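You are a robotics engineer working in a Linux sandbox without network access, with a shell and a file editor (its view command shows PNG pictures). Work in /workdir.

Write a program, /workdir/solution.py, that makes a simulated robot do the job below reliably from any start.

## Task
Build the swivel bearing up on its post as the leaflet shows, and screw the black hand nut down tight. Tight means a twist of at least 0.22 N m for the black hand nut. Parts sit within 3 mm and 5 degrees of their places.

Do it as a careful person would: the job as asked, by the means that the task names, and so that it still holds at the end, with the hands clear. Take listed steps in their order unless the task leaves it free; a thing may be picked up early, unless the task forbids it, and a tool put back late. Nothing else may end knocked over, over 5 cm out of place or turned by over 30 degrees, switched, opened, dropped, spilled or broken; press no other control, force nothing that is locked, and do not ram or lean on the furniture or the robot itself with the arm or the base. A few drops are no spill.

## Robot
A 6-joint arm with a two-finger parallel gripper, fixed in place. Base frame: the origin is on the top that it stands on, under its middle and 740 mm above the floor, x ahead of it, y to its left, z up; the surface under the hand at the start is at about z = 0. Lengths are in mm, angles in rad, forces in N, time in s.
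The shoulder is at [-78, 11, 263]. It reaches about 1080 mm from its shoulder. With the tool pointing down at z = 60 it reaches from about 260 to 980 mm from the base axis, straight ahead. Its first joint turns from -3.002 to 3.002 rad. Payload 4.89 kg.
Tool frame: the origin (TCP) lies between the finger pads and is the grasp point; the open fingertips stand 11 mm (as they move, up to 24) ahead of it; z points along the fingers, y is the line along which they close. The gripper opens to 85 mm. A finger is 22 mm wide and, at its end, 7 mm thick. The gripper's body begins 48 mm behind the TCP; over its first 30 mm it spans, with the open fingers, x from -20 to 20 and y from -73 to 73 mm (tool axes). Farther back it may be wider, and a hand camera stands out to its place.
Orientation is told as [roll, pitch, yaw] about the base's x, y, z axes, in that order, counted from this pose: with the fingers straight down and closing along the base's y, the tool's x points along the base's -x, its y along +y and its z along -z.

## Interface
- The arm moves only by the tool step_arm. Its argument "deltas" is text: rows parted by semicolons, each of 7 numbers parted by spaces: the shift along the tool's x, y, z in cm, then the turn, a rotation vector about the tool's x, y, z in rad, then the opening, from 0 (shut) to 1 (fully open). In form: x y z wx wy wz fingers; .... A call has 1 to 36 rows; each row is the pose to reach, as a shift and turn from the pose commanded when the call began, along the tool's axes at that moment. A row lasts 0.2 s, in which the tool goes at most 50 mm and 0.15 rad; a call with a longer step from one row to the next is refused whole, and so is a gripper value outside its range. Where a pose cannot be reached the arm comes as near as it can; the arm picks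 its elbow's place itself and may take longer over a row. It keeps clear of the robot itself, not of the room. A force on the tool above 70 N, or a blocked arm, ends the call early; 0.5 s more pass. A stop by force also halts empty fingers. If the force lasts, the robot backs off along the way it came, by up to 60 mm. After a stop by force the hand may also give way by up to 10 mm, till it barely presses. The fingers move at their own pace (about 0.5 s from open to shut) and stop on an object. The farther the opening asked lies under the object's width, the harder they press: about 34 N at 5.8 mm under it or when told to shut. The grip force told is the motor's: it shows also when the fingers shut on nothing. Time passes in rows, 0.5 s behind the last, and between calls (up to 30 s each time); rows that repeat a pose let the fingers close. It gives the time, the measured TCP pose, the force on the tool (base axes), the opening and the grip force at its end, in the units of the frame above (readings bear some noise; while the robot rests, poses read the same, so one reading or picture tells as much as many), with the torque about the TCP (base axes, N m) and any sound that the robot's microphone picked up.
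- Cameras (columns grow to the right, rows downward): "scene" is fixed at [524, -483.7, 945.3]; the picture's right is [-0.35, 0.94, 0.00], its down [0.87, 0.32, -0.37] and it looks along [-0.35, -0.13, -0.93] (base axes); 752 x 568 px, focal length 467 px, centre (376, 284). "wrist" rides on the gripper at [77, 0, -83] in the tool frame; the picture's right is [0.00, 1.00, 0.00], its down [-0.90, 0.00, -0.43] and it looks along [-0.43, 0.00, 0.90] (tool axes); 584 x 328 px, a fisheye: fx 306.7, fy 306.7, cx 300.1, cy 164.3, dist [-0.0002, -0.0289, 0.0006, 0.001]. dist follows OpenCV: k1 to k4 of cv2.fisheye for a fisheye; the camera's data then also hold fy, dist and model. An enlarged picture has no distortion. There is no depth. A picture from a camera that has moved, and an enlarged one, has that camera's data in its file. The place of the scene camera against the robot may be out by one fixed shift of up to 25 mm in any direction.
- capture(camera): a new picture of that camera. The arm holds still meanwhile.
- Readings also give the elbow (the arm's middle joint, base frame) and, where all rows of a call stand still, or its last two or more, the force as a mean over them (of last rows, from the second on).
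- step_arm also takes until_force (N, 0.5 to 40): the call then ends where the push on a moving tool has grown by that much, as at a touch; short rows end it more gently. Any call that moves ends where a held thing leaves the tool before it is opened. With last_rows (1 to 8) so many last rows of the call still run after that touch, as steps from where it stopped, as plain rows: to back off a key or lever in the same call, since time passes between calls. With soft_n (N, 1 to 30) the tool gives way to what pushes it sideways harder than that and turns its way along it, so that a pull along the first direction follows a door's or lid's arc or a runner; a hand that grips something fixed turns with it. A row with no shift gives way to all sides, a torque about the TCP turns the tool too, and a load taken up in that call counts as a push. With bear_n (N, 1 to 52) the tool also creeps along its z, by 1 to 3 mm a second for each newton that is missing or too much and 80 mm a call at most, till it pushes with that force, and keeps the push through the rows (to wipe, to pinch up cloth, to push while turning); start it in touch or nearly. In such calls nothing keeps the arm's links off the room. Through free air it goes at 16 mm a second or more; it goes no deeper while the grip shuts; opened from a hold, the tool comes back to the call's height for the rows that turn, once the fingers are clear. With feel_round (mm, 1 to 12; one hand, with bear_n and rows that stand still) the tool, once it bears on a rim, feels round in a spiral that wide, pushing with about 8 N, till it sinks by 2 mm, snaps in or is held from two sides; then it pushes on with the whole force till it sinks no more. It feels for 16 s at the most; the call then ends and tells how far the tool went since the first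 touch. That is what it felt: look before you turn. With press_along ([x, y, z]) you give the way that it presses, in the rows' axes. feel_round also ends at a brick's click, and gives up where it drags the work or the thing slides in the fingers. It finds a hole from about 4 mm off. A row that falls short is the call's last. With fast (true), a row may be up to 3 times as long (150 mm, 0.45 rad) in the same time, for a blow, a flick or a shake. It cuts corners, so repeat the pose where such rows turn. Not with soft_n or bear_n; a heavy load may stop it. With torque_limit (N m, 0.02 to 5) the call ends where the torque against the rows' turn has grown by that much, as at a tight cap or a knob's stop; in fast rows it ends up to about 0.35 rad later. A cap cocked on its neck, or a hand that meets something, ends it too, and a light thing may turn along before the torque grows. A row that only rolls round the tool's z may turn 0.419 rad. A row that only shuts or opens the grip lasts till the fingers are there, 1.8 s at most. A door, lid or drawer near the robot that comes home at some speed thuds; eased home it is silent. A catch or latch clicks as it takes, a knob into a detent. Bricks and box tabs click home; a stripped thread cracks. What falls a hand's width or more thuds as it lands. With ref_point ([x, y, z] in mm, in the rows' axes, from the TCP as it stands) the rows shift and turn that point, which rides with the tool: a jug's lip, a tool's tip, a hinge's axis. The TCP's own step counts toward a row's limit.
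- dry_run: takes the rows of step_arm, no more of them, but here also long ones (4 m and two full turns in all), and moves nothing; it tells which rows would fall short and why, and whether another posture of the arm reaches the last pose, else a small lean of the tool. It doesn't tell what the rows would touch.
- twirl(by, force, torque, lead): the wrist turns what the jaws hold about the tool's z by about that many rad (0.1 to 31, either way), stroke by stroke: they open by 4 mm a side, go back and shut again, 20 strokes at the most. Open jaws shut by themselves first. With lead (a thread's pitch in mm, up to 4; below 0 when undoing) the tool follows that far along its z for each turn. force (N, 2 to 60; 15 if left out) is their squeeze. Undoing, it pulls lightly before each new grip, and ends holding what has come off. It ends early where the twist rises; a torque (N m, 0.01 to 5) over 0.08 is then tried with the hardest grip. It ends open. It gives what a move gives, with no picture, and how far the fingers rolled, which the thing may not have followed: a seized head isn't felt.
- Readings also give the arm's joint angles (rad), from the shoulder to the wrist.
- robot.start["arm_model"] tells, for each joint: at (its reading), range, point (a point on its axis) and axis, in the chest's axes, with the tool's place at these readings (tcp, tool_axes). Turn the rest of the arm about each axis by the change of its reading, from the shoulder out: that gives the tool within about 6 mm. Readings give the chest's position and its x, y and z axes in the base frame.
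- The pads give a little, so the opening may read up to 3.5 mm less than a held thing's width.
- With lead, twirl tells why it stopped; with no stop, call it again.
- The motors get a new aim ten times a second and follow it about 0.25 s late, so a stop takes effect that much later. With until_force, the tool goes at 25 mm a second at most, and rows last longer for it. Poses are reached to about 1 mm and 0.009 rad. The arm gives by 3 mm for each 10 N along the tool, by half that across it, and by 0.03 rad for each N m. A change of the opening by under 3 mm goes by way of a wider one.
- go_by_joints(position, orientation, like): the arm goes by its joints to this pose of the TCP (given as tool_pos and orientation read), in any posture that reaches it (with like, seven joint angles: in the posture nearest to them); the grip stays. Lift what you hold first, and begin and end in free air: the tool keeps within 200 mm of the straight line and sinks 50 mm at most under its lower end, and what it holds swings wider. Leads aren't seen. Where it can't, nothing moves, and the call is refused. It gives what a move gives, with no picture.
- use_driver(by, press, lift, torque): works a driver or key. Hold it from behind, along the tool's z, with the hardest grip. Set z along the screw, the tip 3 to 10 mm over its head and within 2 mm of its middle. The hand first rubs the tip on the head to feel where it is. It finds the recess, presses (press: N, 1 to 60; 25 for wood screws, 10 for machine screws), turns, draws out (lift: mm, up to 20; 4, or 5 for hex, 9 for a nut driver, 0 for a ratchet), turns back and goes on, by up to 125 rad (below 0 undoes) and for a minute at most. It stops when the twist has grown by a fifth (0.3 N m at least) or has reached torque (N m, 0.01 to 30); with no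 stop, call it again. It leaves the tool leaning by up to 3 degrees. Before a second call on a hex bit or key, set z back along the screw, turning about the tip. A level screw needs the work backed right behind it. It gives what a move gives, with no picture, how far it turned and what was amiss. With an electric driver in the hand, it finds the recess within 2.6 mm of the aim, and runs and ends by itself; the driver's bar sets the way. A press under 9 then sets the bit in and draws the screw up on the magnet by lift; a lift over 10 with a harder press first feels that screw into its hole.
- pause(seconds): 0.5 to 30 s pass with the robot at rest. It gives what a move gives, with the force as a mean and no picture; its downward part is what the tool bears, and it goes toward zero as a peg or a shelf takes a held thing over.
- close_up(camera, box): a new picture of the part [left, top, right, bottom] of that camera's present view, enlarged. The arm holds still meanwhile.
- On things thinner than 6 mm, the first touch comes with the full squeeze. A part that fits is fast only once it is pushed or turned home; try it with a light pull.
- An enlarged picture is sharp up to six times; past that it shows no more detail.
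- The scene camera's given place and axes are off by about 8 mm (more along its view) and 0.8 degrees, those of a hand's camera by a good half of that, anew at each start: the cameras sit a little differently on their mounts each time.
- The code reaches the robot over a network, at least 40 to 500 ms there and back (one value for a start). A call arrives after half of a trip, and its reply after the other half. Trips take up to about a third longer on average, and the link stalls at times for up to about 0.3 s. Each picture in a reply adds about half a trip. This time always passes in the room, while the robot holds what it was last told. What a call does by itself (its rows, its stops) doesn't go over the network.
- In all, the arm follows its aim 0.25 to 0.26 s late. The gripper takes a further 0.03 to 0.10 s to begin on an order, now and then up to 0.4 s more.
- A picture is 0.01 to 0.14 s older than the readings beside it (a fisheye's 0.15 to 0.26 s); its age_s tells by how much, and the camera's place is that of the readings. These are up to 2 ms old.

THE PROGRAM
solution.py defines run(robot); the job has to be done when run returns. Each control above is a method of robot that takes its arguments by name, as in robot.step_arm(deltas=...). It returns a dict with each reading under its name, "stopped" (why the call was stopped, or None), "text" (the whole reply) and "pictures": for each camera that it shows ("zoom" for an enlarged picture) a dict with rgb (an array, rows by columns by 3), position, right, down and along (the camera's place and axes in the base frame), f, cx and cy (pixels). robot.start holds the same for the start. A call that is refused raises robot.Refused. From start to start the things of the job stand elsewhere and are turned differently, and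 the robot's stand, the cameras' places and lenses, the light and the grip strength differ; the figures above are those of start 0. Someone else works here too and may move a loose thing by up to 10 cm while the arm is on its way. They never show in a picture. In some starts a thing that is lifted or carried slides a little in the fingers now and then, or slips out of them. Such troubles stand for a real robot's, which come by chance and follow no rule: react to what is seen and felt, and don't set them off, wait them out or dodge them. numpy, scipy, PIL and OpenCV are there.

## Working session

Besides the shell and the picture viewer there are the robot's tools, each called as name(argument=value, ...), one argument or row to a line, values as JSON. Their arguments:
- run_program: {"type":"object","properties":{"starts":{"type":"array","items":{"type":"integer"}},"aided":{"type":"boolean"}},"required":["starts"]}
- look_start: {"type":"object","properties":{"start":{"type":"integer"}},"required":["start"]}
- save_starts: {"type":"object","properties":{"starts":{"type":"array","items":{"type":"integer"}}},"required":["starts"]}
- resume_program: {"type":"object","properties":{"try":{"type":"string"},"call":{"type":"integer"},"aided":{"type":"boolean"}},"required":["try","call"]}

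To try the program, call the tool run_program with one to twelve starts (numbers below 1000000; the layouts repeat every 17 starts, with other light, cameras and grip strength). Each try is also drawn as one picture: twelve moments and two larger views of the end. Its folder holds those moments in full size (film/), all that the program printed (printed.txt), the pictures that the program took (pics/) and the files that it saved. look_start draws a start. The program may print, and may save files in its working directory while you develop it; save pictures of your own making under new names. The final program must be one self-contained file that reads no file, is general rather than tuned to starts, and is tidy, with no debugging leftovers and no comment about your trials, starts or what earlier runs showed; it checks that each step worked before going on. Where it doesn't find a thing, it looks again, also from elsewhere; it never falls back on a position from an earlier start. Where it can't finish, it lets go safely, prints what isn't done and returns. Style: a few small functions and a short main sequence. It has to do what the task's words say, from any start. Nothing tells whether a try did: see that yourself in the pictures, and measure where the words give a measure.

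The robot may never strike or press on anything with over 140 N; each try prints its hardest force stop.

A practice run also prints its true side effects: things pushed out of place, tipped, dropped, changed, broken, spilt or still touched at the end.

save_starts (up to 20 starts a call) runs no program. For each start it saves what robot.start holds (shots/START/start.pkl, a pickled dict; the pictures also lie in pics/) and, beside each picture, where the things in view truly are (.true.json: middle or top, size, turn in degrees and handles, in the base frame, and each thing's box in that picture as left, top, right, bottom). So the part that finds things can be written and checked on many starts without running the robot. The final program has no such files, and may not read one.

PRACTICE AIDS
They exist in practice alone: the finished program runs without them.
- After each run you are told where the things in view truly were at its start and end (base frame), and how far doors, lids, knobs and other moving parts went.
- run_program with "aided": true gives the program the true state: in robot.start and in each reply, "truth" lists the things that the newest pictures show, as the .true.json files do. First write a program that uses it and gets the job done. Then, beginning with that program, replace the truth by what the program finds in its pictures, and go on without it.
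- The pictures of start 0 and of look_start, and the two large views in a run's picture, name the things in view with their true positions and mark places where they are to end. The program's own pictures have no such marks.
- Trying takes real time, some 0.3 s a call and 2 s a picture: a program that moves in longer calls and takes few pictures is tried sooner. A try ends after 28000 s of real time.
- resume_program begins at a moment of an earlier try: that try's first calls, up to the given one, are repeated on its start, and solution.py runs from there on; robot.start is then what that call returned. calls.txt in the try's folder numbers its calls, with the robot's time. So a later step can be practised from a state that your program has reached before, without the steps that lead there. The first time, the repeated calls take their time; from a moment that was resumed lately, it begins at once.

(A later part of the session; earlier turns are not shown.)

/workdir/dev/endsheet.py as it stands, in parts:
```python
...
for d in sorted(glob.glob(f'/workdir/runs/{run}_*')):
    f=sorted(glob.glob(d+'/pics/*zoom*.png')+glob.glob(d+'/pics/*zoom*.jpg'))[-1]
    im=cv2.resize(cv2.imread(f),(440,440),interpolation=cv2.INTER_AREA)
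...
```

View /workdir/dev/s.png

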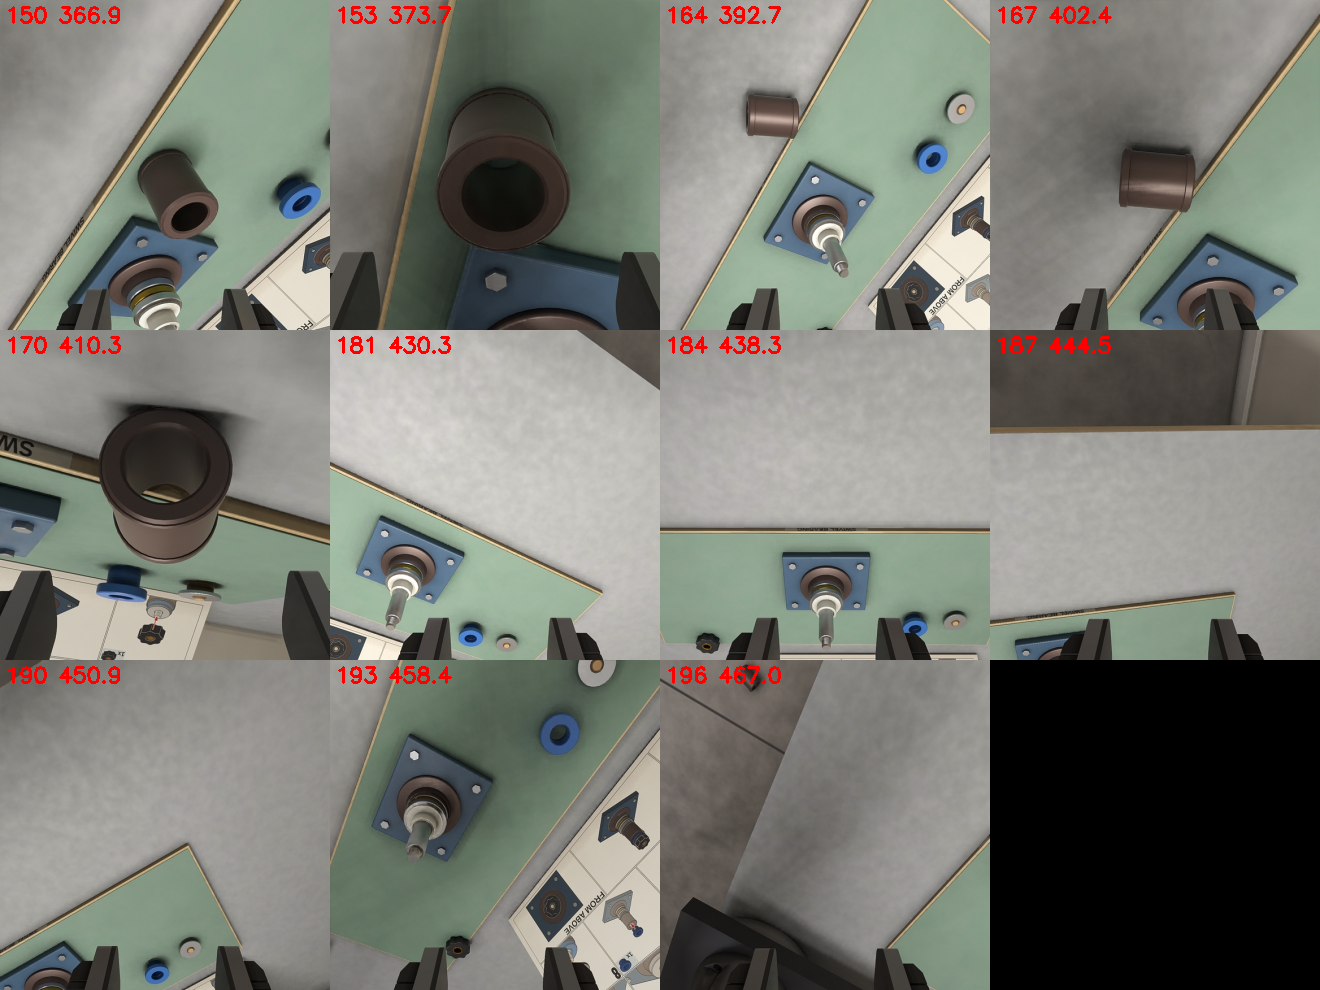

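run_program(
  starts=[2047,2048,2049,2050,2051,2052,2053,2054,2055,2056,2058,2059],
)

```text
start 2047: the program ran to its end; ended at 680 s after 260 calls; force stops 0; side effects: none; picture: runs/059_start2047/film.png
truly, at the start (base frame, mm): steel bearing race middle [415.0, 16.0, 4.0], turned 46.0 degrees; brass ball cage middle [245.0, -18.0, 15.0], turned 173.0 degrees; steel bearing race middle [481.0, -244.0, 15.0], turned -160.0 degrees; white lower bush middle [264.0, -204.0, 21.0], turned -119.0 degrees; brown swivel hub middle [647.0, -110.0, 39.0], turned 155.0 degrees; blue upper bush middle [157.0, -239.0, 23.0], turned -145.0 degrees; wide top washer middle [640.0, -195.0, 22.0], turned 0.0 degrees; black hand nut middle [375.0, -209.0, 19.0], turned -165.0 degrees
truly, at the end (base frame, mm): steel bearing race middle [420.0, -110.0, 62.0], turned 40.0 degrees; brass ball cage middle [420.0, -110.0, 53.0], turned 133.0 degrees; steel bearing race middle [419.0, -110.0, 45.0], turned -149.0 degrees; white lower bush middle [419.0, -110.0, 76.0], turned -92.0 degrees; brown swivel hub middle [419.0, -110.0, 98.0], turned 140.0 degrees; blue upper bush middle [420.0, -110.0, 122.0], turned -72.0 degrees; wide top washer middle [420.0, -110.0, 135.0], turned -2.0 degrees; black hand nut middle [420.0, -110.0, 145.0], turned -135.0 degrees; swivel post middle [420.0, -110.0, 79.0], turned 180.0 degrees; swivel job board middle [420.0, -145.0, 13.0], turned 180.0 degrees; swivel leaflet middle [489.0, -399.0, 133.0], turned -178.0 degrees
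The brass ball cage was not gripped; looking again.
The nut bore a steady twist of 0.49 N m.
The bearing is built and the nut is tight.

start 2048: the program ran to its end; ended at 696 s after 261 calls; force stops 0; side effects: none; picture: runs/059_start2048/film.png
truly, at the start (base frame, mm): steel bearing race middle [551.0, 23.0, 4.0], turned 120.0 degrees; brass ball cage middle [326.0, -103.0, 16.0], turned -22.0 degrees; steel bearing race middle [755.0, -194.0, 15.0], turned -112.0 degrees; white lower bush middle [489.0, -62.0, 18.0], turned 103.0 degrees; brown swivel hub middle [523.0, -271.0, 39.0], turned -69.0 degrees; blue upper bush middle [402.0, -310.0, 23.0], turned 143.0 degrees; wide top washer middle [690.0, -245.0, 22.0], turned 0.0 degrees; black hand nut middle [278.0, -259.0, 19.0], turned -61.0 degrees; swivel post middle [470.0, -160.0, 79.0], turned 180.0 degrees; swivel job board middle [470.0, -195.0, 13.0], turned 180.0 degrees; swivel leaflet middle [406.0, -483.0, 133.0], turned -180.0 degrees
truly, at the end (base frame, mm): steel bearing race middle [470.0, -160.0, 62.0], turned 89.0 degrees; brass ball cage middle [470.0, -160.0, 53.0], turned -7.0 degrees; steel bearing race middle [470.0, -160.0, 45.0], turned -121.0 degrees; white lower bush middle [470.0, -160.0, 76.0], turned 71.0 degrees; brown swivel hub middle [470.0, -161.0, 98.0], turned -68.0 degrees; blue upper bush middle [470.0, -160.0, 122.0], turned 168.0 degrees; wide top washer middle [470.0, -160.0, 135.0], turned -7.0 degrees; black hand nut middle [470.0, -160.0, 145.0], turned -18.0 degrees; swivel post middle [470.0, -160.0, 79.0], turned 180.0 degrees; swivel job board middle [470.0, -195.0, 13.0], turned 180.0 degrees; swivel leaflet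 middle [406.0, -483.0, 133.0], turned -180.0 degrees
The steel race was not gripped; looking again.
The steel race slipped from the fingers.
The nut bore a steady twist of 0.45 N m.
The bearing is built and the nut is tight.

start 2049: the simulator could not run this start; take another

start 2050: the program ran to its end; ended at 759 s after 267 calls; force stops 0; side effects: none; picture: runs/059_start2050/film.png
truly, at the start (base frame, mm): steel bearing race middle [688.0, -61.0, 4.0], turned -170.0 degrees; brass ball cage middle [271.0, -11.0, 5.0], turned 24.0 degrees; steel bearing race middle [717.0, -356.0, 15.0], turned 139.0 degrees; white lower bush middle [390.0, -311.0, 21.0], turned -70.0 degrees; brown swivel hub middle [572.0, -266.0, 39.0], turned -89.0 degrees; blue upper bush middle [220.0, -369.0, 23.0], turned 173.0 degrees; wide top washer middle [640.0, -295.0, 22.0], turned 0.0 degrees; black hand nut middle [299.0, -275.0, 19.0], turned 158.0 degrees; swivel post middle [420.0, -210.0, 79.0], turned -180.0 degrees; swivel job board middle [420.0, -245.0, 13.0], turned -180.0 degrees
truly, at the end (base frame, mm): steel bearing race middle [420.0, -210.0, 62.0], turned 168.0 degrees; brass ball cage middle [420.0, -209.0, 53.0], turned 34.0 degrees; steel bearing race middle [420.0, -209.0, 45.0], turned 124.0 degrees; white lower bush middle [421.0, -210.0, 76.0], turned -67.0 degrees; brown swivel hub middle [421.0, -210.0, 98.0], turned -95.0 degrees; blue upper bush middle [421.0, -210.0, 122.0], turned -143.0 degrees; wide top washer middle [420.0, -210.0, 135.0], turned -10.0 degrees; black hand nut middle [420.0, -210.0, 145.0], turned 162.0 degrees; swivel post middle [420.0, -210.0, 79.0], turned 180.0 degrees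; swivel job board middle [420.0, -245.0, 13.0], turned 180.0 degrees; swivel leaflet middle [355.0, -528.0, 133.0], turned 179.0 degrees
The steel race was not gripped; looking again.
Setting the black hand nut down for a better grip.
The nut bore a steady twist of 0.47 N m.
The bearing is built and the nut is tight.

start 2051: the program ran to its end; ended at 718 s after 280 calls; force stops 0; side effects: none; picture: runs/059_start2051/film.png
truly, at the start (base frame, mm): steel bearing race middle [543.0, -255.0, 15.0], turned 86.0 degrees; brass ball cage middle [134.0, -268.0, 16.0], turned 53.0 degrees; steel bearing race middle [547.0, -174.0, 15.0], turned 113.0 degrees; white lower bush middle [411.0, -235.0, 21.0], turned 154.0 degrees; brown swivel hub middle [626.0, 8.0, 28.0], turned 30.0 degrees; blue upper bush middle [341.0, 13.0, 12.0], turned -26.0 degrees; wide top washer middle [640.0, -195.0, 22.0], turned 0.0 degrees; black hand nut middle [304.0, -275.0, 17.0], turned -87.0 degrees; swivel post middle [420.0, -110.0, 79.0], turned 180.0 degrees; swivel job board middle [420.0, -145.0, 13.0], turned 180.0 degrees
truly, at the end (base frame, mm): steel bearing race middle [420.0, -110.0, 45.0], turned 100.0 degrees; brass ball cage middle [420.0, -110.0, 53.0], turned 119.0 degrees; steel bearing race middle [419.0, -110.0, 62.0], turned 107.0 degrees; brown swivel hub middle [419.0, -111.0, 98.0], turned -3.0 degrees; blue upper bush middle [420.0, -111.0, 122.0], turned -30.0 degrees; wide top washer middle [420.0, -110.0, 135.0], turned -14.0 degrees; black hand nut middle [420.0, -110.0, 145.0], turned -36.0 degrees; swivel post middle [420.0, -110.0, 79.0], turned 180.0 degrees; swivel job board middle [420.0, -145.0, 13.0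], turned 180.0 degrees; swivel leaflet middle [460.0, -414.0, 133.0], turned 179.0 degrees
Setting the black hand nut down for a better grip.
The nut bore a steady twist of 0.42 N m.
The bearing is built and the nut is tight.

start 2052: the program ran to its end; ended at 641 s after 230 calls; force stops 0; side effects: none; picture: runs/059_start2052/film.png
truly, at the start (base frame, mm): steel bearing race middle [782.0, -242.0, 11.0], turned -95.0 degrees; brass ball cage middle [453.0, -307.0, 16.0], turned -8.0 degrees; steel bearing race middle [641.0, -121.0, 15.0], turned 148.0 degrees; white lower bush middle [162.0, -330.0, 18.0], turned -15.0 degrees; brown swivel hub middle [349.0, -362.0, 39.0], turned -162.0 degrees; blue upper bush middle [254.0, -365.0, 23.0], turned 52.0 degrees; wide top washer middle [690.0, -295.0, 22.0], turned 0.0 degrees; black hand nut middle [333.0, -276.0, 19.0], turned -4.0 degrees; swivel post middle [470.0, -210.0, 79.0], turned -180.0 degrees; swivel job board middle [470.0, -245.0, 13.0], turned -180.0 degrees; swivel leaflet middle [556.0, -515.0, 133.0], turned 177.0 degrees
truly, at the end (base frame, mm): steel bearing race middle [470.0, -210.0, 45.0], turned -120.0 degrees; brass ball cage middle [470.0, -210.0, 53.0], turned 0.0 degrees; steel bearing race middle [471.0, -211.0, 62.0], turned 137.0 degrees; white lower bush middle [471.0, -210.0, 76.0], turned 75.0 degrees; brown swivel hub middle [471.0, -211.0, 98.0], turned -132.0 degrees; blue upper bush middle [471.0, -210.0, 122.0], turned 84.0 degrees; wide top washer middle [470.0, -210.0, 135.0], turned -9.0 degrees; black hand nut middle [470.0, -210.0, 145.0], turned 12.0 degrees; swivel post middle [470.0, -210.0, 79.0], turned 180.0 degrees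; swivel job board middle [470.0, -245.0, 13.0], turned 180.0 degrees; swivel leaflet middle [556.0, -515.0, 133.0], turned 177.0 degrees
The nut bore a steady twist of 0.42 N m.
The bearing is built and the nut is tight.

start 2053: the program ran to its end; ended at 711 s after 263 calls; force stops 0; side effects: none; picture: runs/059_start2053/film.png
truly, at the start (base frame, mm): steel bearing race middle [741.0, -64.0, 13.0], turned -29.0 degrees; brass ball cage middle [332.0, -323.0, 15.0], turned 178.0 degrees; steel bearing race middle [577.0, 6.0, 4.0], turned 137.0 degrees; white lower bush middle [332.0, -63.0, 19.0], turned 52.0 degrees; brown swivel hub middle [491.0, -36.0, 28.0], turned 156.0 degrees; blue upper bush middle [212.0, -313.0, 23.0], turned 131.0 degrees; wide top washer middle [690.0, -245.0, 22.0], turned 0.0 degrees; black hand nut middle [466.0, -275.0, 19.0], turned -166.0 degrees
truly, at the end (base frame, mm): steel bearing race middle [470.0, -161.0, 62.0], turned -62.0 degrees; brass ball cage middle [470.0, -161.0, 53.0], turned -153.0 degrees; steel bearing race middle [470.0, -161.0, 45.0], turned 102.0 degrees; white lower bush middle [470.0, -161.0, 76.0], turned 24.0 degrees; brown swivel hub middle [470.0, -161.0, 98.0], turned 147.0 degrees; blue upper bush middle [470.0, -161.0, 122.0], turned -179.0 degrees; wide top washer middle [470.0, -161.0, 135.0], turned -5.0 degrees; black hand nut middle [470.0, -161.0, 145.0], turned -151.0 degrees; swivel post middle [470.0, -161.0, 79.0], turned 180.0 degrees; swivel job board middle [470.0, -195.0, 13.0], turned 180.0 degrees; swivel leaflet middle [492.0, -477.0, 133.0], turned -178.0 degrees
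The nut bore a steady twist of 0.37 N m.
The bearing is built and the nut is tight.

start 2054: the program ran to its end; ended at 706 s after 230 calls; force stops 0; side effects: none; picture: runs/059_start2054/film.png
truly, at the start (base frame, mm): steel bearing race middle [744.0, -174.0, 15.0], turned -64.0 degrees; brass ball cage middle [307.0, -309.0, 16.0], turned 168.0 degrees; steel bearing race middle [695.0, -269.0, 15.0], turned 64.0 degrees; white lower bush middle [286.0, -161.0, 18.0], turned -16.0 degrees; brown swivel hub middle [422.0, -372.0, 39.0], turned 46.0 degrees; blue upper bush middle [639.0, -414.0, 23.0], turned -87.0 degrees; wide top washer middle [690.0, -345.0, 22.0], turned 0.0 degrees; black hand nut middle [218.0, -389.0, 19.0], turned -117.0 degrees; swivel post middle [470.0, -260.0, 79.0], turned -180.0 degrees; swivel job board middle [470.0, -295.0, 13.0], turned -180.0 degrees; swivel leaflet middle [444.0, -560.0, 133.0], turned 178.0 degrees
truly, at the end (base frame, mm): steel bearing race middle [470.0, -260.0, 62.0], turned -83.0 degrees; brass ball cage middle [470.0, -260.0, 53.0], turned -163.0 degrees; steel bearing race middle [470.0, -260.0, 45.0], turned 38.0 degrees; white lower bush middle [469.0, -260.0, 76.0], turned -122.0 degrees; brown swivel hub middle [470.0, -260.0, 98.0], turned 58.0 degrees; blue upper bush middle [470.0, -260.0, 122.0], turned -89.0 degrees; wide top washer middle [469.0, -260.0, 135.0], turned -11.0 degrees; black hand nut middle [470.0, -260.0, 145.0], turned -101.0 degrees; swivel post middle [470.0, -260.0, 79.0], turned 180.0 degrees; swivel job board middle [470.0, -295.0, 13.0], turned 180.0 degrees; swivel leaflet middle [444.0, -560.0, 133.0], turned 178.0 degrees
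The nut bore a steady twist of 0.41 N m.
The bearing is built and the nut is tight.

start 2055: the program ran to its end; ended at 647 s after 227 calls; force stops 0; side effects: none; picture: runs/059_start2055/film.png
truly, at the start (base frame, mm): steel bearing race middle [756.0, -279.0, 15.0], turned -154.0 degrees; brass ball cage middle [168.0, -304.0, 15.0], turned -84.0 degrees; steel bearing race middle [685.0, -60.0, 12.0], turned 170.0 degrees; white lower bush middle [432.0, -49.0, 10.0], turned 47.0 degrees; brown swivel hub middle [758.0, -197.0, 39.0], turned -54.0 degrees; blue upper bush middle [505.0, -265.0, 23.0], turned 155.0 degrees; wide top washer middle [690.0, -245.0, 22.0], turned 0.0 degrees; black hand nut middle [333.0, -316.0, 19.0], turned 2.0 degrees
truly, at the end (base frame, mm): steel bearing race middle [469.0, -160.0, 45.0], turned -163.0 degrees; brass ball cage middle [470.0, -160.0, 53.0], turned 4.0 degrees; steel bearing race middle [469.0, -160.0, 62.0], turned 131.0 degrees; white lower bush middle [470.0, -160.0, 76.0], turned 34.0 degrees; brown swivel hub middle [469.0, -160.0, 98.0], turned -59.0 degrees; blue upper bush middle [469.0, -160.0, 122.0], turned 160.0 degrees; wide top washer middle [470.0, -159.0, 135.0], turned -6.0 degrees; black hand nut middle [469.0, -160.0, 145.0], turned 17.0 degrees; swivel post middle [469.0, -160.0, 79.0], turned 180.0 degrees; swivel job board middle [470.0, -195.0, 13.0], turned 180.0 degrees; swivel leaflet middle [602.0, -475.0, 133.0], turned 178.0 degrees
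The nut bore a steady twist of 0.42 N m.
The bearing is built and the nut is tight.

start 2056: the program ran to its end; ended at 723 s after 261 calls; force stops 0; side effects: none; picture: runs/059_start2056/film.png
truly, at the start (base frame, mm): steel bearing race middle [704.0, -268.0, 15.0], turned -137.0 degrees; brass ball cage middle [432.0, -93.0, 5.0], turned -97.0 degrees; steel bearing race middle [515.0, -370.0, 15.0], turned 83.0 degrees; white lower bush middle [423.0, -407.0, 21.0], turned -1.0 degrees; brown swivel hub middle [820.0, -468.0, 22.0], turned -177.0 degrees; blue upper bush middle [321.0, -361.0, 23.0], turned -111.0 degrees; wide top washer middle [690.0, -345.0, 22.0], turned 0.0 degrees; black hand nut middle [273.0, -295.0, 19.0], turned 106.0 degrees
truly, at the end (base frame, mm): steel bearing race middle [470.0, -260.0, 45.0], turned -149.0 degrees; brass ball cage middle [470.0, -260.0, 53.0], turned -117.0 degrees; steel bearing race middle [470.0, -260.0, 62.0], turned 81.0 degrees; white lower bush middle [470.0, -260.0, 76.0], turned 23.0 degrees; brown swivel hub middle [470.0, -260.0, 98.0], turned 83.0 degrees; blue upper bush middle [470.0, -260.0, 122.0], turned -85.0 degrees; wide top washer middle [470.0, -260.0, 135.0], turned -12.0 degrees; black hand nut middle [470.0, -260.0, 145.0], turned 150.0 degrees; swivel post middle [470.0, -260.0, 79.0], turned -180.0 degrees; swivel job board middle [470.0, -295.0, 13.0], turned 180.0 degrees; swivel leaflet middle [458.0, -565.0, 133.0], turned 175.0 degrees
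The steel race was not gripped; looking again.
The brown hub was not gripped; looking again.
The nut bore a steady twist of 0.44 N m.
The bearing is built and the nut is tight.

start 2058: the program ran to its end; ended at 712 s after 288 calls; force stops 0; side effects: none; picture: runs/059_start2058/film.png
truly, at the start (base frame, mm): steel bearing race middle [779.0, -195.0, 12.0], turned 68.0 degrees; brass ball cage middle [362.0, -385.0, 16.0], turned -4.0 degrees; steel bearing race middle [443.0, -380.0, 15.0], turned -119.0 degrees; white lower bush middle [334.0, -316.0, 21.0], turned -115.0 degrees; brown swivel hub middle [584.0, -205.0, 39.0], turned 19.0 degrees; blue upper bush middle [620.0, -349.0, 23.0], turned -142.0 degrees; wide top washer middle [690.0, -345.0, 22.0], turned 0.0 degrees; black hand nut middle [256.0, -406.0, 19.0], turned -120.0 degrees; swivel post middle [470.0, -260.0, 79.0], turned -180.0 degrees
truly, at the end (base frame, mm): steel bearing race middle [471.0, -261.0, 62.0], turned 23.0 degrees; brass ball cage middle [472.0, -261.0, 53.0], turned 17.0 degrees; steel bearing race middle [472.0, -261.0, 45.0], turned -105.0 degrees; white lower bush middle [471.0, -261.0, 76.0], turned -102.0 degrees; brown swivel hub middle [471.0, -261.0, 98.0], turned -2.0 degrees; blue upper bush middle [471.0, -261.0, 122.0], turned -155.0 degrees; wide top washer middle [471.0, -261.0, 135.0], turned -9.0 degrees; black hand nut middle [471.0, -261.0, 145.0], turned -67.0 degrees; swivel post middle [471.0, -261.0, 79.0], turned 180.0 degrees; swivel job board middle [470.0, -295.0, 13.0], turned 180.0 degrees; swivel leaflet middle [552.0, -550.0, 133.0], turned -180.0 degrees
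The steel race was not gripped; looking again.
The black hand nut slipped from the fingers.
The nut bore a steady twist of 0.37 N m.
The bearing is built and the nut is tight.

start 2059: the simulator could not run this start; take another
```

```bash
cd /workdir/runs && ls -d 059*; ls -la 059_start2049 059_start2059 2>&1 | head -20; df -h /workdir /tmp | cat; du -sh /workdir/runs; free -g; nproc
```

```text
059_start2047
059_start2048
059_start2050
059_start2051
059_start2052
059_start2053
059_start2054
059_start2055
059_start2056
059_start2058
ls: cannot access '059_start2049': No such file or directory
ls: cannot access '059_start2059': No such file or directory
Filesystem      Size  Used Avail Use% Mounted on
/dev/vda        252G  2.8G   79G   4% /
/dev/vda        252G  2.8G   79G   4% /
1.2G	/workdir/runs
               total        used        free      shared  buff/cache   available
Mem:               3           0           3           0           0           3
Swap:              0           0           0
2
```

```bash
dmesg 2>/dev/null | grep -i -E "oom|killed" | tail -5; cd /workdir/dev; nohup bash -c 'for i in $(seq 1 150); do ps -u $(id -u) -o rss=,args= --sort=-rss | head -2 | cut -c1-60; free -m | sed -n 2p; sleep 4; done' > mem.log 2>&1 &
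echo started
```

```text
started
```

run_program(
  starts=[2049,2059],
)

```text
start 2049: the simulator could not run this start; take another

start 2059: the simulator could not run this start; take another
```

save_starts(
  starts=[2049,2059],
)

```text
start 2049: the simulator could not run this start; take another
start 2059: the simulator could not run this start; take another
```

```bash
head -12 /workdir/dev/mem.log; wc -l /workdir/dev/mem.log
```

```text
 4708 bash /dev/fd/3
 4224 bash -c for i in $(seq 1 150); do ps -u $(id -u) -o rs
Mem:            3984         353        3615          13         245        3631
 4708 bash /dev/fd/3
 4228 bash -c for i in $(seq 1 150); do ps -u $(id -u) -o rs
Mem:            3984         354        3614          13         244        3629
 4708 bash /dev/fd/3
 4228 bash -c for i in $(seq 1 150); do ps -u $(id -u) -o rs
Mem:            3984         353        3637          13         223        3631
 4708 bash /dev/fd/3
 4228 bash -c for i in $(seq 1 150); do ps -u $(id -u) -o rs
Mem:            3984         353        3637          13         223        3631
45 /workdir/dev/mem.log
```

```bash
cd /workdir && pkill -f "seq 1 150"; for s in 059_start2058 059_start2053 057_start2024 058_start2042; do echo $s; awk '{print $NF}' runs/$s/calls.txt | tail -90 | uniq -c | awk '{printf "%s×%s ",$2,$1}'; echo; grep twirl -B1 runs/$s/calls.txt | tr '\n' ';'; echo; done; python - <<'E'
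import glob, cv2, numpy as np
tiles=[]
for d in sorted(glob.glob('/workdir/runs/05[89]_*')):
    f=sorted(glob.glob(d+'/pics/*zoom*.png'))[-1]
    im=cv2.imread(f); h=im.shape[0]
    im=cv2.resize(im[:int(h*.75),int(h*.125):int(h*.875)],(200,200),interpolation=cv2.INTER_AREA)
    cv2.putText(im,d.split('start')[-1],(4,18),0,0.6,(0,255,255),2); tiles.append(im)
while len(tiles)%8: tiles.append(0*tiles[0])
cv2.imwrite('/workdir/dev/s.png',np.vstack([np.hstack(tiles[i:i+8]) for i in range(0,len(tiles),8)]))
E
```

```text
059_start2058
step_arm×2 dry_run×1 step_arm×1 close_up×1 step_arm×5 dry_run×1 step_arm×1 close_up×1 dry_run×1 step_arm×1 close_up×1 dry_run×1 step_arm×1 close_up×1 dry_run×1 step_arm×5 dry_run×1 step_arm×1 dry_run×1 step_arm×1 close_up×1 dry_run×1 step_arm×1 close_up×1 dry_run×1 step_arm×1 close_up×1 dry_run×1 step_arm×1 close_up×1 dry_run×1 step_arm×5 dry_run×1 step_arm×1 close_up×1 step_arm×4 twirl×2 step_arm×33 dry_run×1 step_arm×1 close_up×1 
250 542.1 s step_arm;251 604.2 s twirl;252 660.9 s twirl;
059_start2053
dry_run×1 step_arm×1 close_up×1 dry_run×1 step_arm×5 dry_run×1 step_arm×1 close_up×1 step_arm×5 dry_run×1 step_arm×1 close_up×1 dry_run×1 step_arm×1 close_up×1 dry_run×1 step_arm×1 close_up×1 dry_run×1 step_arm×5 dry_run×1 step_arm×1 close_up×1 step_arm×5 dry_run×1 step_arm×1 close_up×1 dry_run×1 step_arm×1 close_up×1 dry_run×1 step_arm×1 close_up×1 dry_run×1 step_arm×5 dry_run×1 step_arm×1 close_up×1 step_arm×4 twirl×2 step_arm×23 dry_run×1 step_arm×1 close_up×1 
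235 546.0 s step_arm;236 609.7 s twirl;237 666.5 s twirl;
057_start2024
step_arm×4 dry_run×1 step_arm×1 close_up×1 step_arm×5 dry_run×1 step_arm×1 close_up×1 dry_run×1 step_arm×1 close_up×1 dry_run×1 step_arm×1 close_up×1 dry_run×1 step_arm×5 dry_run×1 step_arm×1 close_up×1 step_arm×5 dry_run×1 step_arm×1 close_up×1 dry_run×1 step_arm×1 close_up×1 dry_run×1 step_arm×1 close_up×1 dry_run×1 step_arm×5 dry_run×1 step_arm×1 close_up×1 step_arm×5 dry_run×1 step_arm×1 close_up×1 dry_run×1 step_arm×1 close_up×1 dry_run×1 step_arm×1 close_up×1 dry_run×1 step_arm×5 dry_run×1 step_arm×1 close_up×1 step_arm×4 twirl×2 step_arm×5 dry_run×1 step_arm×1 close_up×1 
225 516.2 s step_arm;226 583.1 s twirl;227 641.0 s twirl;
058_start2042
step_arm×2 dry_run×1 step_arm×1 close_up×1 step_arm×5 dry_run×1 step_arm×1 close_up×1 dry_run×1 step_arm×1 close_up×1 dry_run×1 step_arm×1 close_up×1 dry_run×1 step_arm×5 dry_run×1 step_arm×1 close_up×1 dry_run×1 step_arm×4 dry_run×1 step_arm×1 close_up×1 dry_run×1 step_arm×1 close_up×1 dry_run×1 step_arm×7 dry_run×1 step_arm×1 close_up×1 step_arm×5 dry_run×1 step_arm×1 close_up×1 dry_run×1 step_arm×1 close_up×1 dry_run×1 step_arm×1 close_up×1 dry_run×1 step_arm×1 close_up×1 dry_run×1 step_arm×5 dry_run×1 step_arm×1 close_up×1 step_arm×4 twirl×2 step_arm×5 dry_run×1 step_arm×1 close_up×1 
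243 549.7 s step_arm;244 609.7 s twirl;245 677.7 s twirl;
```

View /workdir/dev/s.png

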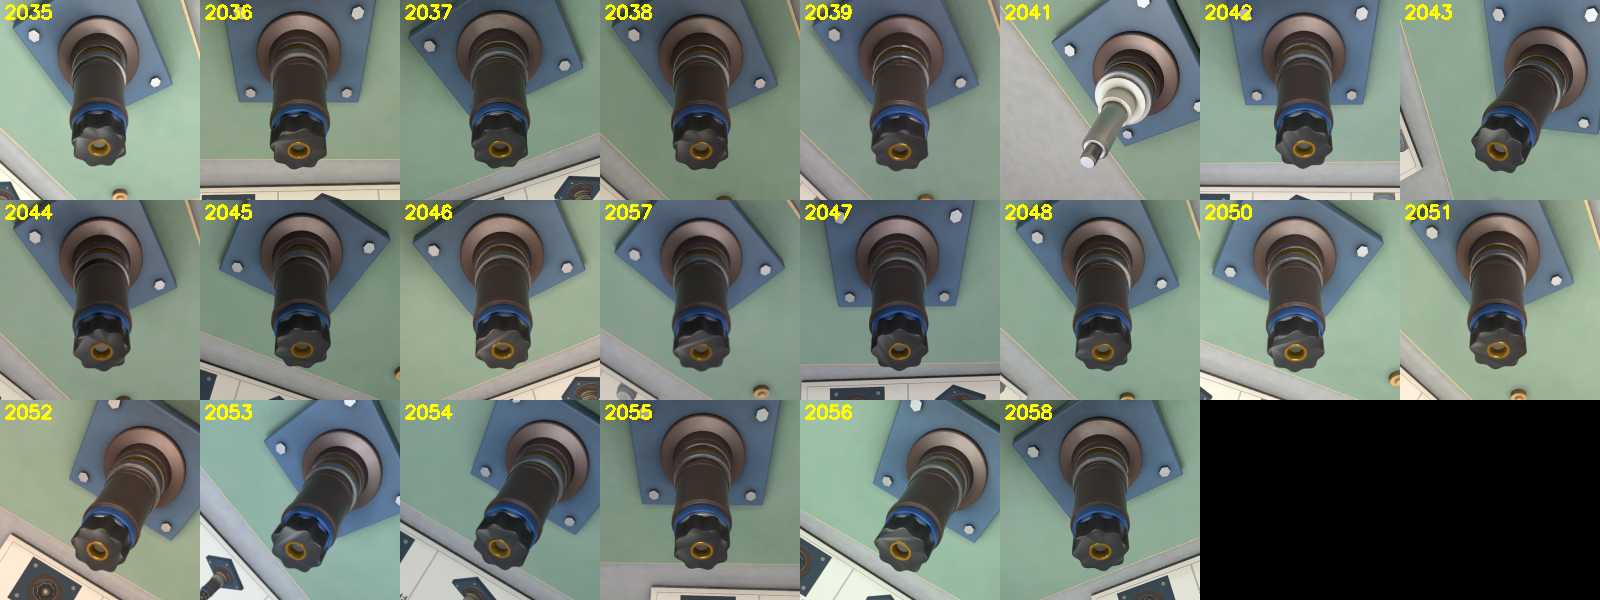

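```bash
cd /workdir && cmp solution.py dev/v4.py && echo same; grep -v '# dbg$' src/c_vision.py
```

```text
same
# ------------------------------------------------------------------ vision

class Picture:
    def __init__(self, data, correction=Pose()):
        self.given = Pose(data['position'], np.column_stack([data[k] for k in ('right', 'down', 'along')]))
        self.camera = self.given @ correction
        self.f, self.centre, self.lens = data['f'], [data['cx'], data['cy']], data.get('dist')
        self.rgb = np.float32(data['rgb'])
        self.soft = cv2.GaussianBlur(255 * (self.rgb / 255) ** 0.7, (0, 0), 1.0)

    def pixel(self, points):
        own = self.camera.local(points)
        if self.lens is None:
            return own[..., :2] / np.maximum(own[..., 2:], 1) * self.f + self.centre
        t = np.arctan2(norm(own[..., :2]), own[..., 2])[..., None]
        bent = t * np.polyval([*self.lens[::-1], 1], t * t)
        return unit(own[..., :2]) * bent * self.f + self.centre

    def shows(self, points):
        pixels = self.pixel(points)
        return ((pixels > 1) & (pixels < np.array(self.rgb.shape[1::-1]) - 1)).all(-1)

    def sample(self, image, points):
        pixels = np.float32(np.clip(self.pixel(points) - 0.5, -9, 9999))
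        return cv2.remap(image, pixels, None, cv2.INTER_LINEAR, borderMode=cv2.BORDER_REPLICATE)

    def grain(self, point):
        """The size of a pixel at this point."""
        return norm(point - self.camera.p) / self.f

    def edge_field(self, points, step):
        """Edge directions on a grid of points, as complex doubled angles of length 0 to 1."""
        blur = max(0.3, 0.4 * step / self.grain(points.mean((0, 1))))
        patch = self.sample(cv2.GaussianBlur(self.soft, (0, 0), blur), points)
        field = ((cv2.Sobel(patch, -1, 1, 0) + 1j * cv2.Sobel(patch, -1, 0, 1)) ** 2).sum(2) / 64
        return field / (abs(field) + 60) * self.shows(points)


def matches(field, pattern_for, options):
    """For each option's pattern, best first: its score, its shift from the field's middle, the option."""
    size = [fft.next_fast_len(len(field))] * 2
    spectrum, found = fft.fft2(np.complex64(field), size), []
    for option in options:
        pattern = np.complex64(pattern_for(option))
        span = len(field) - len(pattern) + 1
        scores = fft.ifft2(spectrum * fft.fft2(pattern, size).conj()).real[:span, :span]
        row, column = divmod(scores.argmax(), span)
        found.append((scores.max(), (column * X + row * Y) - (span // 2) * (X + Y), option))
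    return sorted(found, key=lambda match: -match[0])


def search(picture, shape, middle, axes, reach):
    """The likeliest poses with one of these sets of axes, shifted across the view by up to reach."""
    eye, half = picture.camera.p, int(1.15 * shape.size)
    sight = Pose(middle, toward(unit(eye - middle)))

    def outline(R):
        points, normals, _ = shape.seen_from(eye, Pose(middle, R))
        own, normals = sight.local(points), normals @ sight.R
        cells = own[:, :2] / (1 - own[:, 2:] / norm(eye - middle))
        columns, rows = np.clip(np.round(cells).astype(int) + half, 0, 2 * half).T
        pattern = np.zeros((2 * half + 1, 2 * half + 1), complex)
        pattern[rows, columns] = (normals[:, 0] + 1j * normals[:, 1]) ** 2
        return pattern / abs(pattern).sum() - (pattern != 0) * pattern.sum() / abs(pattern).sum() ** 2
    found = matches(picture.edge_field(sight(grid(half + reach, 1)), 1), outline, axes)
    unlike = [match for match in found[4:] if angle(match[2][:, 2], found[0][2][:, 2]) > 0.6]
    upright = [match for match in found[4:] if match[2][2, 2] > 0.8]
    chosen = found[:4] + unlike[:2] + upright[:2]
    return [Thing(shape, Pose(sight(shift), R)) for score, shift, R in chosen if score > 0.2]


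def edge_offsets(picture, points, normals, reach):
    """How far along its normal each point's nearest edge lies, and its weight (0 to 1)."""
    step = max(0.7 * picture.grain(points[0]), 0.12)
    ticks = np.arange(-int(reach / step) - 3, int(reach / step) + 4) * step
    values = picture.sample(picture.soft, points[:, None] + normals[:, None] * ticks[:, None])
    slope = norm(values[:, 2:] - values[:, :-2])
    inner, ticks = slope[:, 1:-1], ticks[2:-2]
    peak = (inner >= slope[:, 2:]) & (inner > slope[:, :-2]) & (inner > 2.5)
    each = np.arange(len(points))
    k = (peak * np.sqrt(inner) * np.exp(-1.5 * (ticks / reach) ** 2)).argmax(1)
    before, top, after = slope[each, k], slope[each, k + 1], slope[each, k + 2]
    offset = ticks[k] + step * 0.5 * (before - after) / np.minimum(before - 2 * top + after, -1e-6)
    offset = np.where(peak[each, k], offset, 0)
    weight = peak[each, k] * np.minimum(top / 10, 1) / (1 + (offset / (0.4 * reach)) ** 2)
    return offset, weight * picture.shows(points)


FREE = (0.1, 0.1, 0.1, 100, 100, 100)
UPRIGHT = (0.1, 0.1, 1e5, 1e8, 1e8, 100)


def refine(pictures, thing, stiffness=FREE, keep=None, calibrate=False):
    """Fits a thing's pose to the pictures' edges; with calibrate, the camera's mount too.

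    stiffness holds back shifts and turns about the thing's own axes; keep picks the edge points.
    """
    pose = thing.pose
    brake = np.diag([*stiffness, *([0.1] * 3 + [1e4] * 3 if calibrate else [1e14] * 6)])
    for reach in (3, 2.5, 2, 1.5, 1.5, 1, 1, 0.8, 0.8):
        normal, pull = brake.copy(), np.zeros(12)
        for picture in pictures:
            camera = picture.camera
            points, normals, _ = thing.shape.seen_from(camera.p, pose)
            offset, weight = edge_offsets(picture, points, normals, reach)
            weight = weight * keep(points) if keep else weight
            slopes = np.hstack([normals @ pose.R, np.cross(points - pose.p, normals) @ pose.R,
                                -normals @ camera.R, -np.cross(points - camera.p, normals) @ camera.R])
            normal += slopes.T @ (slopes * weight[:, None])
            pull += slopes.T @ (weight * offset)
        change = np.linalg.solve(normal, pull)
        pose = pose @ Pose(change[:3], turn(change[3:6]))
        for picture in pictures if calibrate else []:
            picture.camera = picture.camera @ Pose(change[6:9], turn(change[9:]))
    return Thing(thing.shape, pose, np.mean([rate(p, thing.shape, pose, keep) for p in pictures]))


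def rate(picture, shape, pose, keep=None):
    """How well a part at this pose explains the picture (0 to 1): bore and rim, in all directions."""
    points, normals, _ = shape.seen_from(picture.camera.p, pose)
    offset, weight = edge_offsets(picture, points, normals, 1.2)
    along = unit(np.cross(normals, picture.camera.p - points))
    steps = np.stack([normals, -normals, along, -along], 1) * 0.8 * picture.grain(pose.p)
    values = picture.sample(picture.soft, (points + normals * offset[:, None])[:, None] + steps)
    across, lengthwise = norm(values[:, ::2] - values[:, 1::2]).T ** 2
    kept = (keep(points) if keep else np.ones(len(points))) + 1e-9
    weight = weight * kept * np.maximum(across - lengthwise, 0) / (across + lengthwise + 1e-6)
    in_bore = norm(pose.local(points)[:, :2]) < shape.bore + 2
    bore, rim = ((weight[k].sum() + 9 * weight.sum() / kept.sum()) / (kept[k].sum() + 9) for k in (in_bore, ~in_bore))
    share = weight / (weight.sum() + 1e-6)
    parallel = abs(share @ (normals @ picture.camera.R @ [1, 1j, 0]) ** 2)
    one_sided = norm((share - kept / kept.sum()) @ unit(picture.pixel(points) - picture.pixel(pose.p)))
    return np.sqrt(bore * rim) * (1 - parallel ** 2 - 2 * one_sided ** 2)


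def looks_like(picture, shape, pose):
    """Whether the faces have the part's colour, and show balls only on the cage."""
    faces = shape.seen_from(picture.camera.p, pose)[2]
    r, g, b = picture.sample(picture.rgb, faces[None])[0].T + 3
    around = picture.sample(picture.rgb, (pose.p + 1.5 * shape.size * spokes(24))[None])[0] + 3
    dark = np.mean(r + g + b < 0.75 * np.percentile(around.sum(1), 70))
    top = shape.half * np.sign(pose.local(picture.camera.p)[2])
    track = picture.sample(picture.soft, pose(17.3 * spokes(60) + top * Z)[None])[0]
    balls = norm(abs(np.exp(10j * circle(60)) @ track)) / 60
    blue = np.percentile(b / r, 60)
    checks = {NUT: dark > 0.45, HUB: dark > 0.45, RACE: balls < 8, CAGE: balls > 4}
    return blue > 1.3 if shape is BLUE else blue < 1.7 and checks.get(shape, True)


def brass_radius(picture, pose):
    """The radius of the brass ring on the face that the nut shows, measured across the view."""
    eye, radii = pose.local(picture.camera.p), np.arange(6.8, 10, 0.05)
    out = spokes(48) @ turn(Z * np.arctan2(eye[1], eye[0])).T
    points = out[np.r_[8:17, 32:41], None] * radii[:, None] + NUT.half * np.sign(eye[2]) * Z
    colours = picture.sample(picture.soft, pose(points))
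    edges = radii[3:][norm(colours[:, 6:] - colours[:, :-6]).argmax(1)]
    return np.median(edges[:9] + edges[9:]) / 2


def top_told(picture, nut, earlier):
    """The nut with its axis through its top, which has the wider ring; as earlier if it is seen edge on."""
    facing = unit(nut.pose.local(picture.camera.p))[2]
    agrees = facing * (brass_radius(picture, nut.pose) - 7.75) if abs(facing) > 0.3 else nut.pose.axis @ earlier.pose.axis
    return nut if agrees > 0 else nut.turned_over()


@lru_cache(maxsize=None)
def leanings(shape, most=np.pi):
    """Sets of axes that the part may have, leaning by at most so much."""
    most = min(most, np.pi if shape.sided else 1.7)
    axes = [toward(turn(Z * t) @ turn(Y * lean) @ Z)
            for lean in np.arange(0, most + 0.01, np.pi / 14)
            for t in circle(int(28 * np.sin(lean)) + 1)]
    return np.array([R @ turn(Z * spin) for R in axes for spin in ((0, 0.26, 0.52) if shape.lobes else (0,))])


def fits(pictures, guesses, **options):
    """Fits of these guesses, and of the best ones again after a slight tilt, since double edges mislead."""
    first = sorted((refine(pictures, guess, **options) for guess in guesses), key=lambda thing: -thing.score)
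    seeds = dict.fromkeys(first[:1] + [t for t in first if t.pose.axis[2] > 0.8][:1])
    return first + [refine(pictures, Thing(t.shape, t.pose @ Pose(R=turn(0.14 * way))), **options)
                    for t in seeds if t.score > 0.25 for way in spokes(5)]


def locate(picture, shape, middle, axes, reach, **options):
    return best(fits([picture], search(picture, shape, middle, axes, reach), **options))


def best(things, least=0.25):
    return max((t for t in things if t and t.score > least), key=lambda thing: thing.score, default=None)


def round_spots(picture, middle, radius):
    """Places near the table where edges run in all directions, the clearest first."""
    points = grid(1.3 * radius, 1.5) + middle
    field = picture.edge_field(points, 1.5)
    disc = np.float32(norm(grid(28, 1.5)) < 28)
    disc /= disc.sum()
    total, *parts = (cv2.filter2D(part, -1, disc) for part in (abs(field), field.real, field.imag))
    strength = total - np.hypot(*parts)
    strength = cv2.GaussianBlur(strength, (0, 0), 4)
    peak = (strength == cv2.dilate(strength, np.ones((17, 17)))) & (strength > 0.06)
    return points[peak][np.argsort(-strength[peak])]


def likeliest(picture, things, highest=31):
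    """The best of these fits that looks right and could rest so; upright ones are likelier."""
    things = [Thing(t.shape, t.pose, t.score * (0.85 if t.shape.sided and t.pose.axis[2] < 0.7 else 1))
              for t in things if -0.045 * norm(t.pose.p - picture.camera.p) < t.shape.foot(t.pose) < highest]
    return best(t for t in things if t.score > 0.25 and looks_like(picture, t.shape, t.pose))


def identify(picture, spot, shapes, wanted=None):
    """The part of these shapes that fits best at a spot, or None; the wanted one may lie any way up."""
    guesses = [search(picture, shape, on_level(picture.camera.p, spot, min(shape.half, 22) + 9),
                      leanings(shape, np.pi if shape in (HUB, wanted) else 0.7), 24) for shape in shapes]
    return likeliest(picture, fits([picture], sum(guesses, [])))


def find_pattern(picture, feature, pattern, around, reach, yaws, step):
    """Where a level pattern, up to 700 across, best matches a feature of the colours."""
    points = grid(350 + reach, step) + around
    field = feature(*(picture.sample(picture.rgb, points) + 3).transpose(2, 0, 1)) * picture.shows(points)

    def cells(R):
        values = pattern(*(grid(350, step) @ R)[..., :2].transpose(2, 0, 1))
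        return values / abs(values).sum()
    score, shift, R = matches(field, cells, [turn(Z * yaw) for yaw in yaws])[0]
    return score, Pose(around + shift * step, R)


def find_board(picture, around, reach, yaws, step):
    """The green board; its y runs from the post's side to the leaflet's."""
    def green(r, g, b):
        return np.clip((np.log(g * g / (r * b)) - 0.17) / 0.06, -1, 1) * (b < 1.1 * g) - (b >= 1.1 * g)

    def board(x, y):
        edge = np.maximum(abs(x) - 296, abs(y) - 121)
        plate = (abs(x) < 65) & (abs(y + 35) < 55)
        return np.clip(-edge / step, -1, 1) * (edge < 25) - 2.0 * plate
    return find_pattern(picture, green, board, around * (X + Y) + MAT * Z, reach, yaws, step)


def find_leaflet(picture, board):
    """The middle of the leaflet's foot line; its y runs away from the board."""
    def cream(r, g, b):
        return np.log(r) + 2 * np.log(r / b)

    def paper(r, g, b):
        return np.clip(cream(r, g, b) - table, 0, 0.3)

    def foot(x, y):
        sheet = (abs(x) < 210) & (y > 0) & (y < 15)
        beside = (abs(x) < 260) & (y > -21) & (y < 15) & ~sheet
        return sheet / sheet.sum() - beside / beside.sum()
    behind = picture.sample(picture.rgb, board(np.linspace([[-300, 142, -MAT]], [[300, 142, -MAT]], 40)))
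    table = np.median(cream(*(behind + 3).T))
    yaws = np.arctan2(board.R[1, 0], board.R[0, 0]) + np.arange(-0.15, 0.15, 0.015)
    found = [find_pattern(picture, paper, foot, board([x, 185, -MAT]), 50, yaws, 3) for x in (-180, -90, 0, 90, 180)]
    return max(found, key=lambda match: match[0])[1]
```

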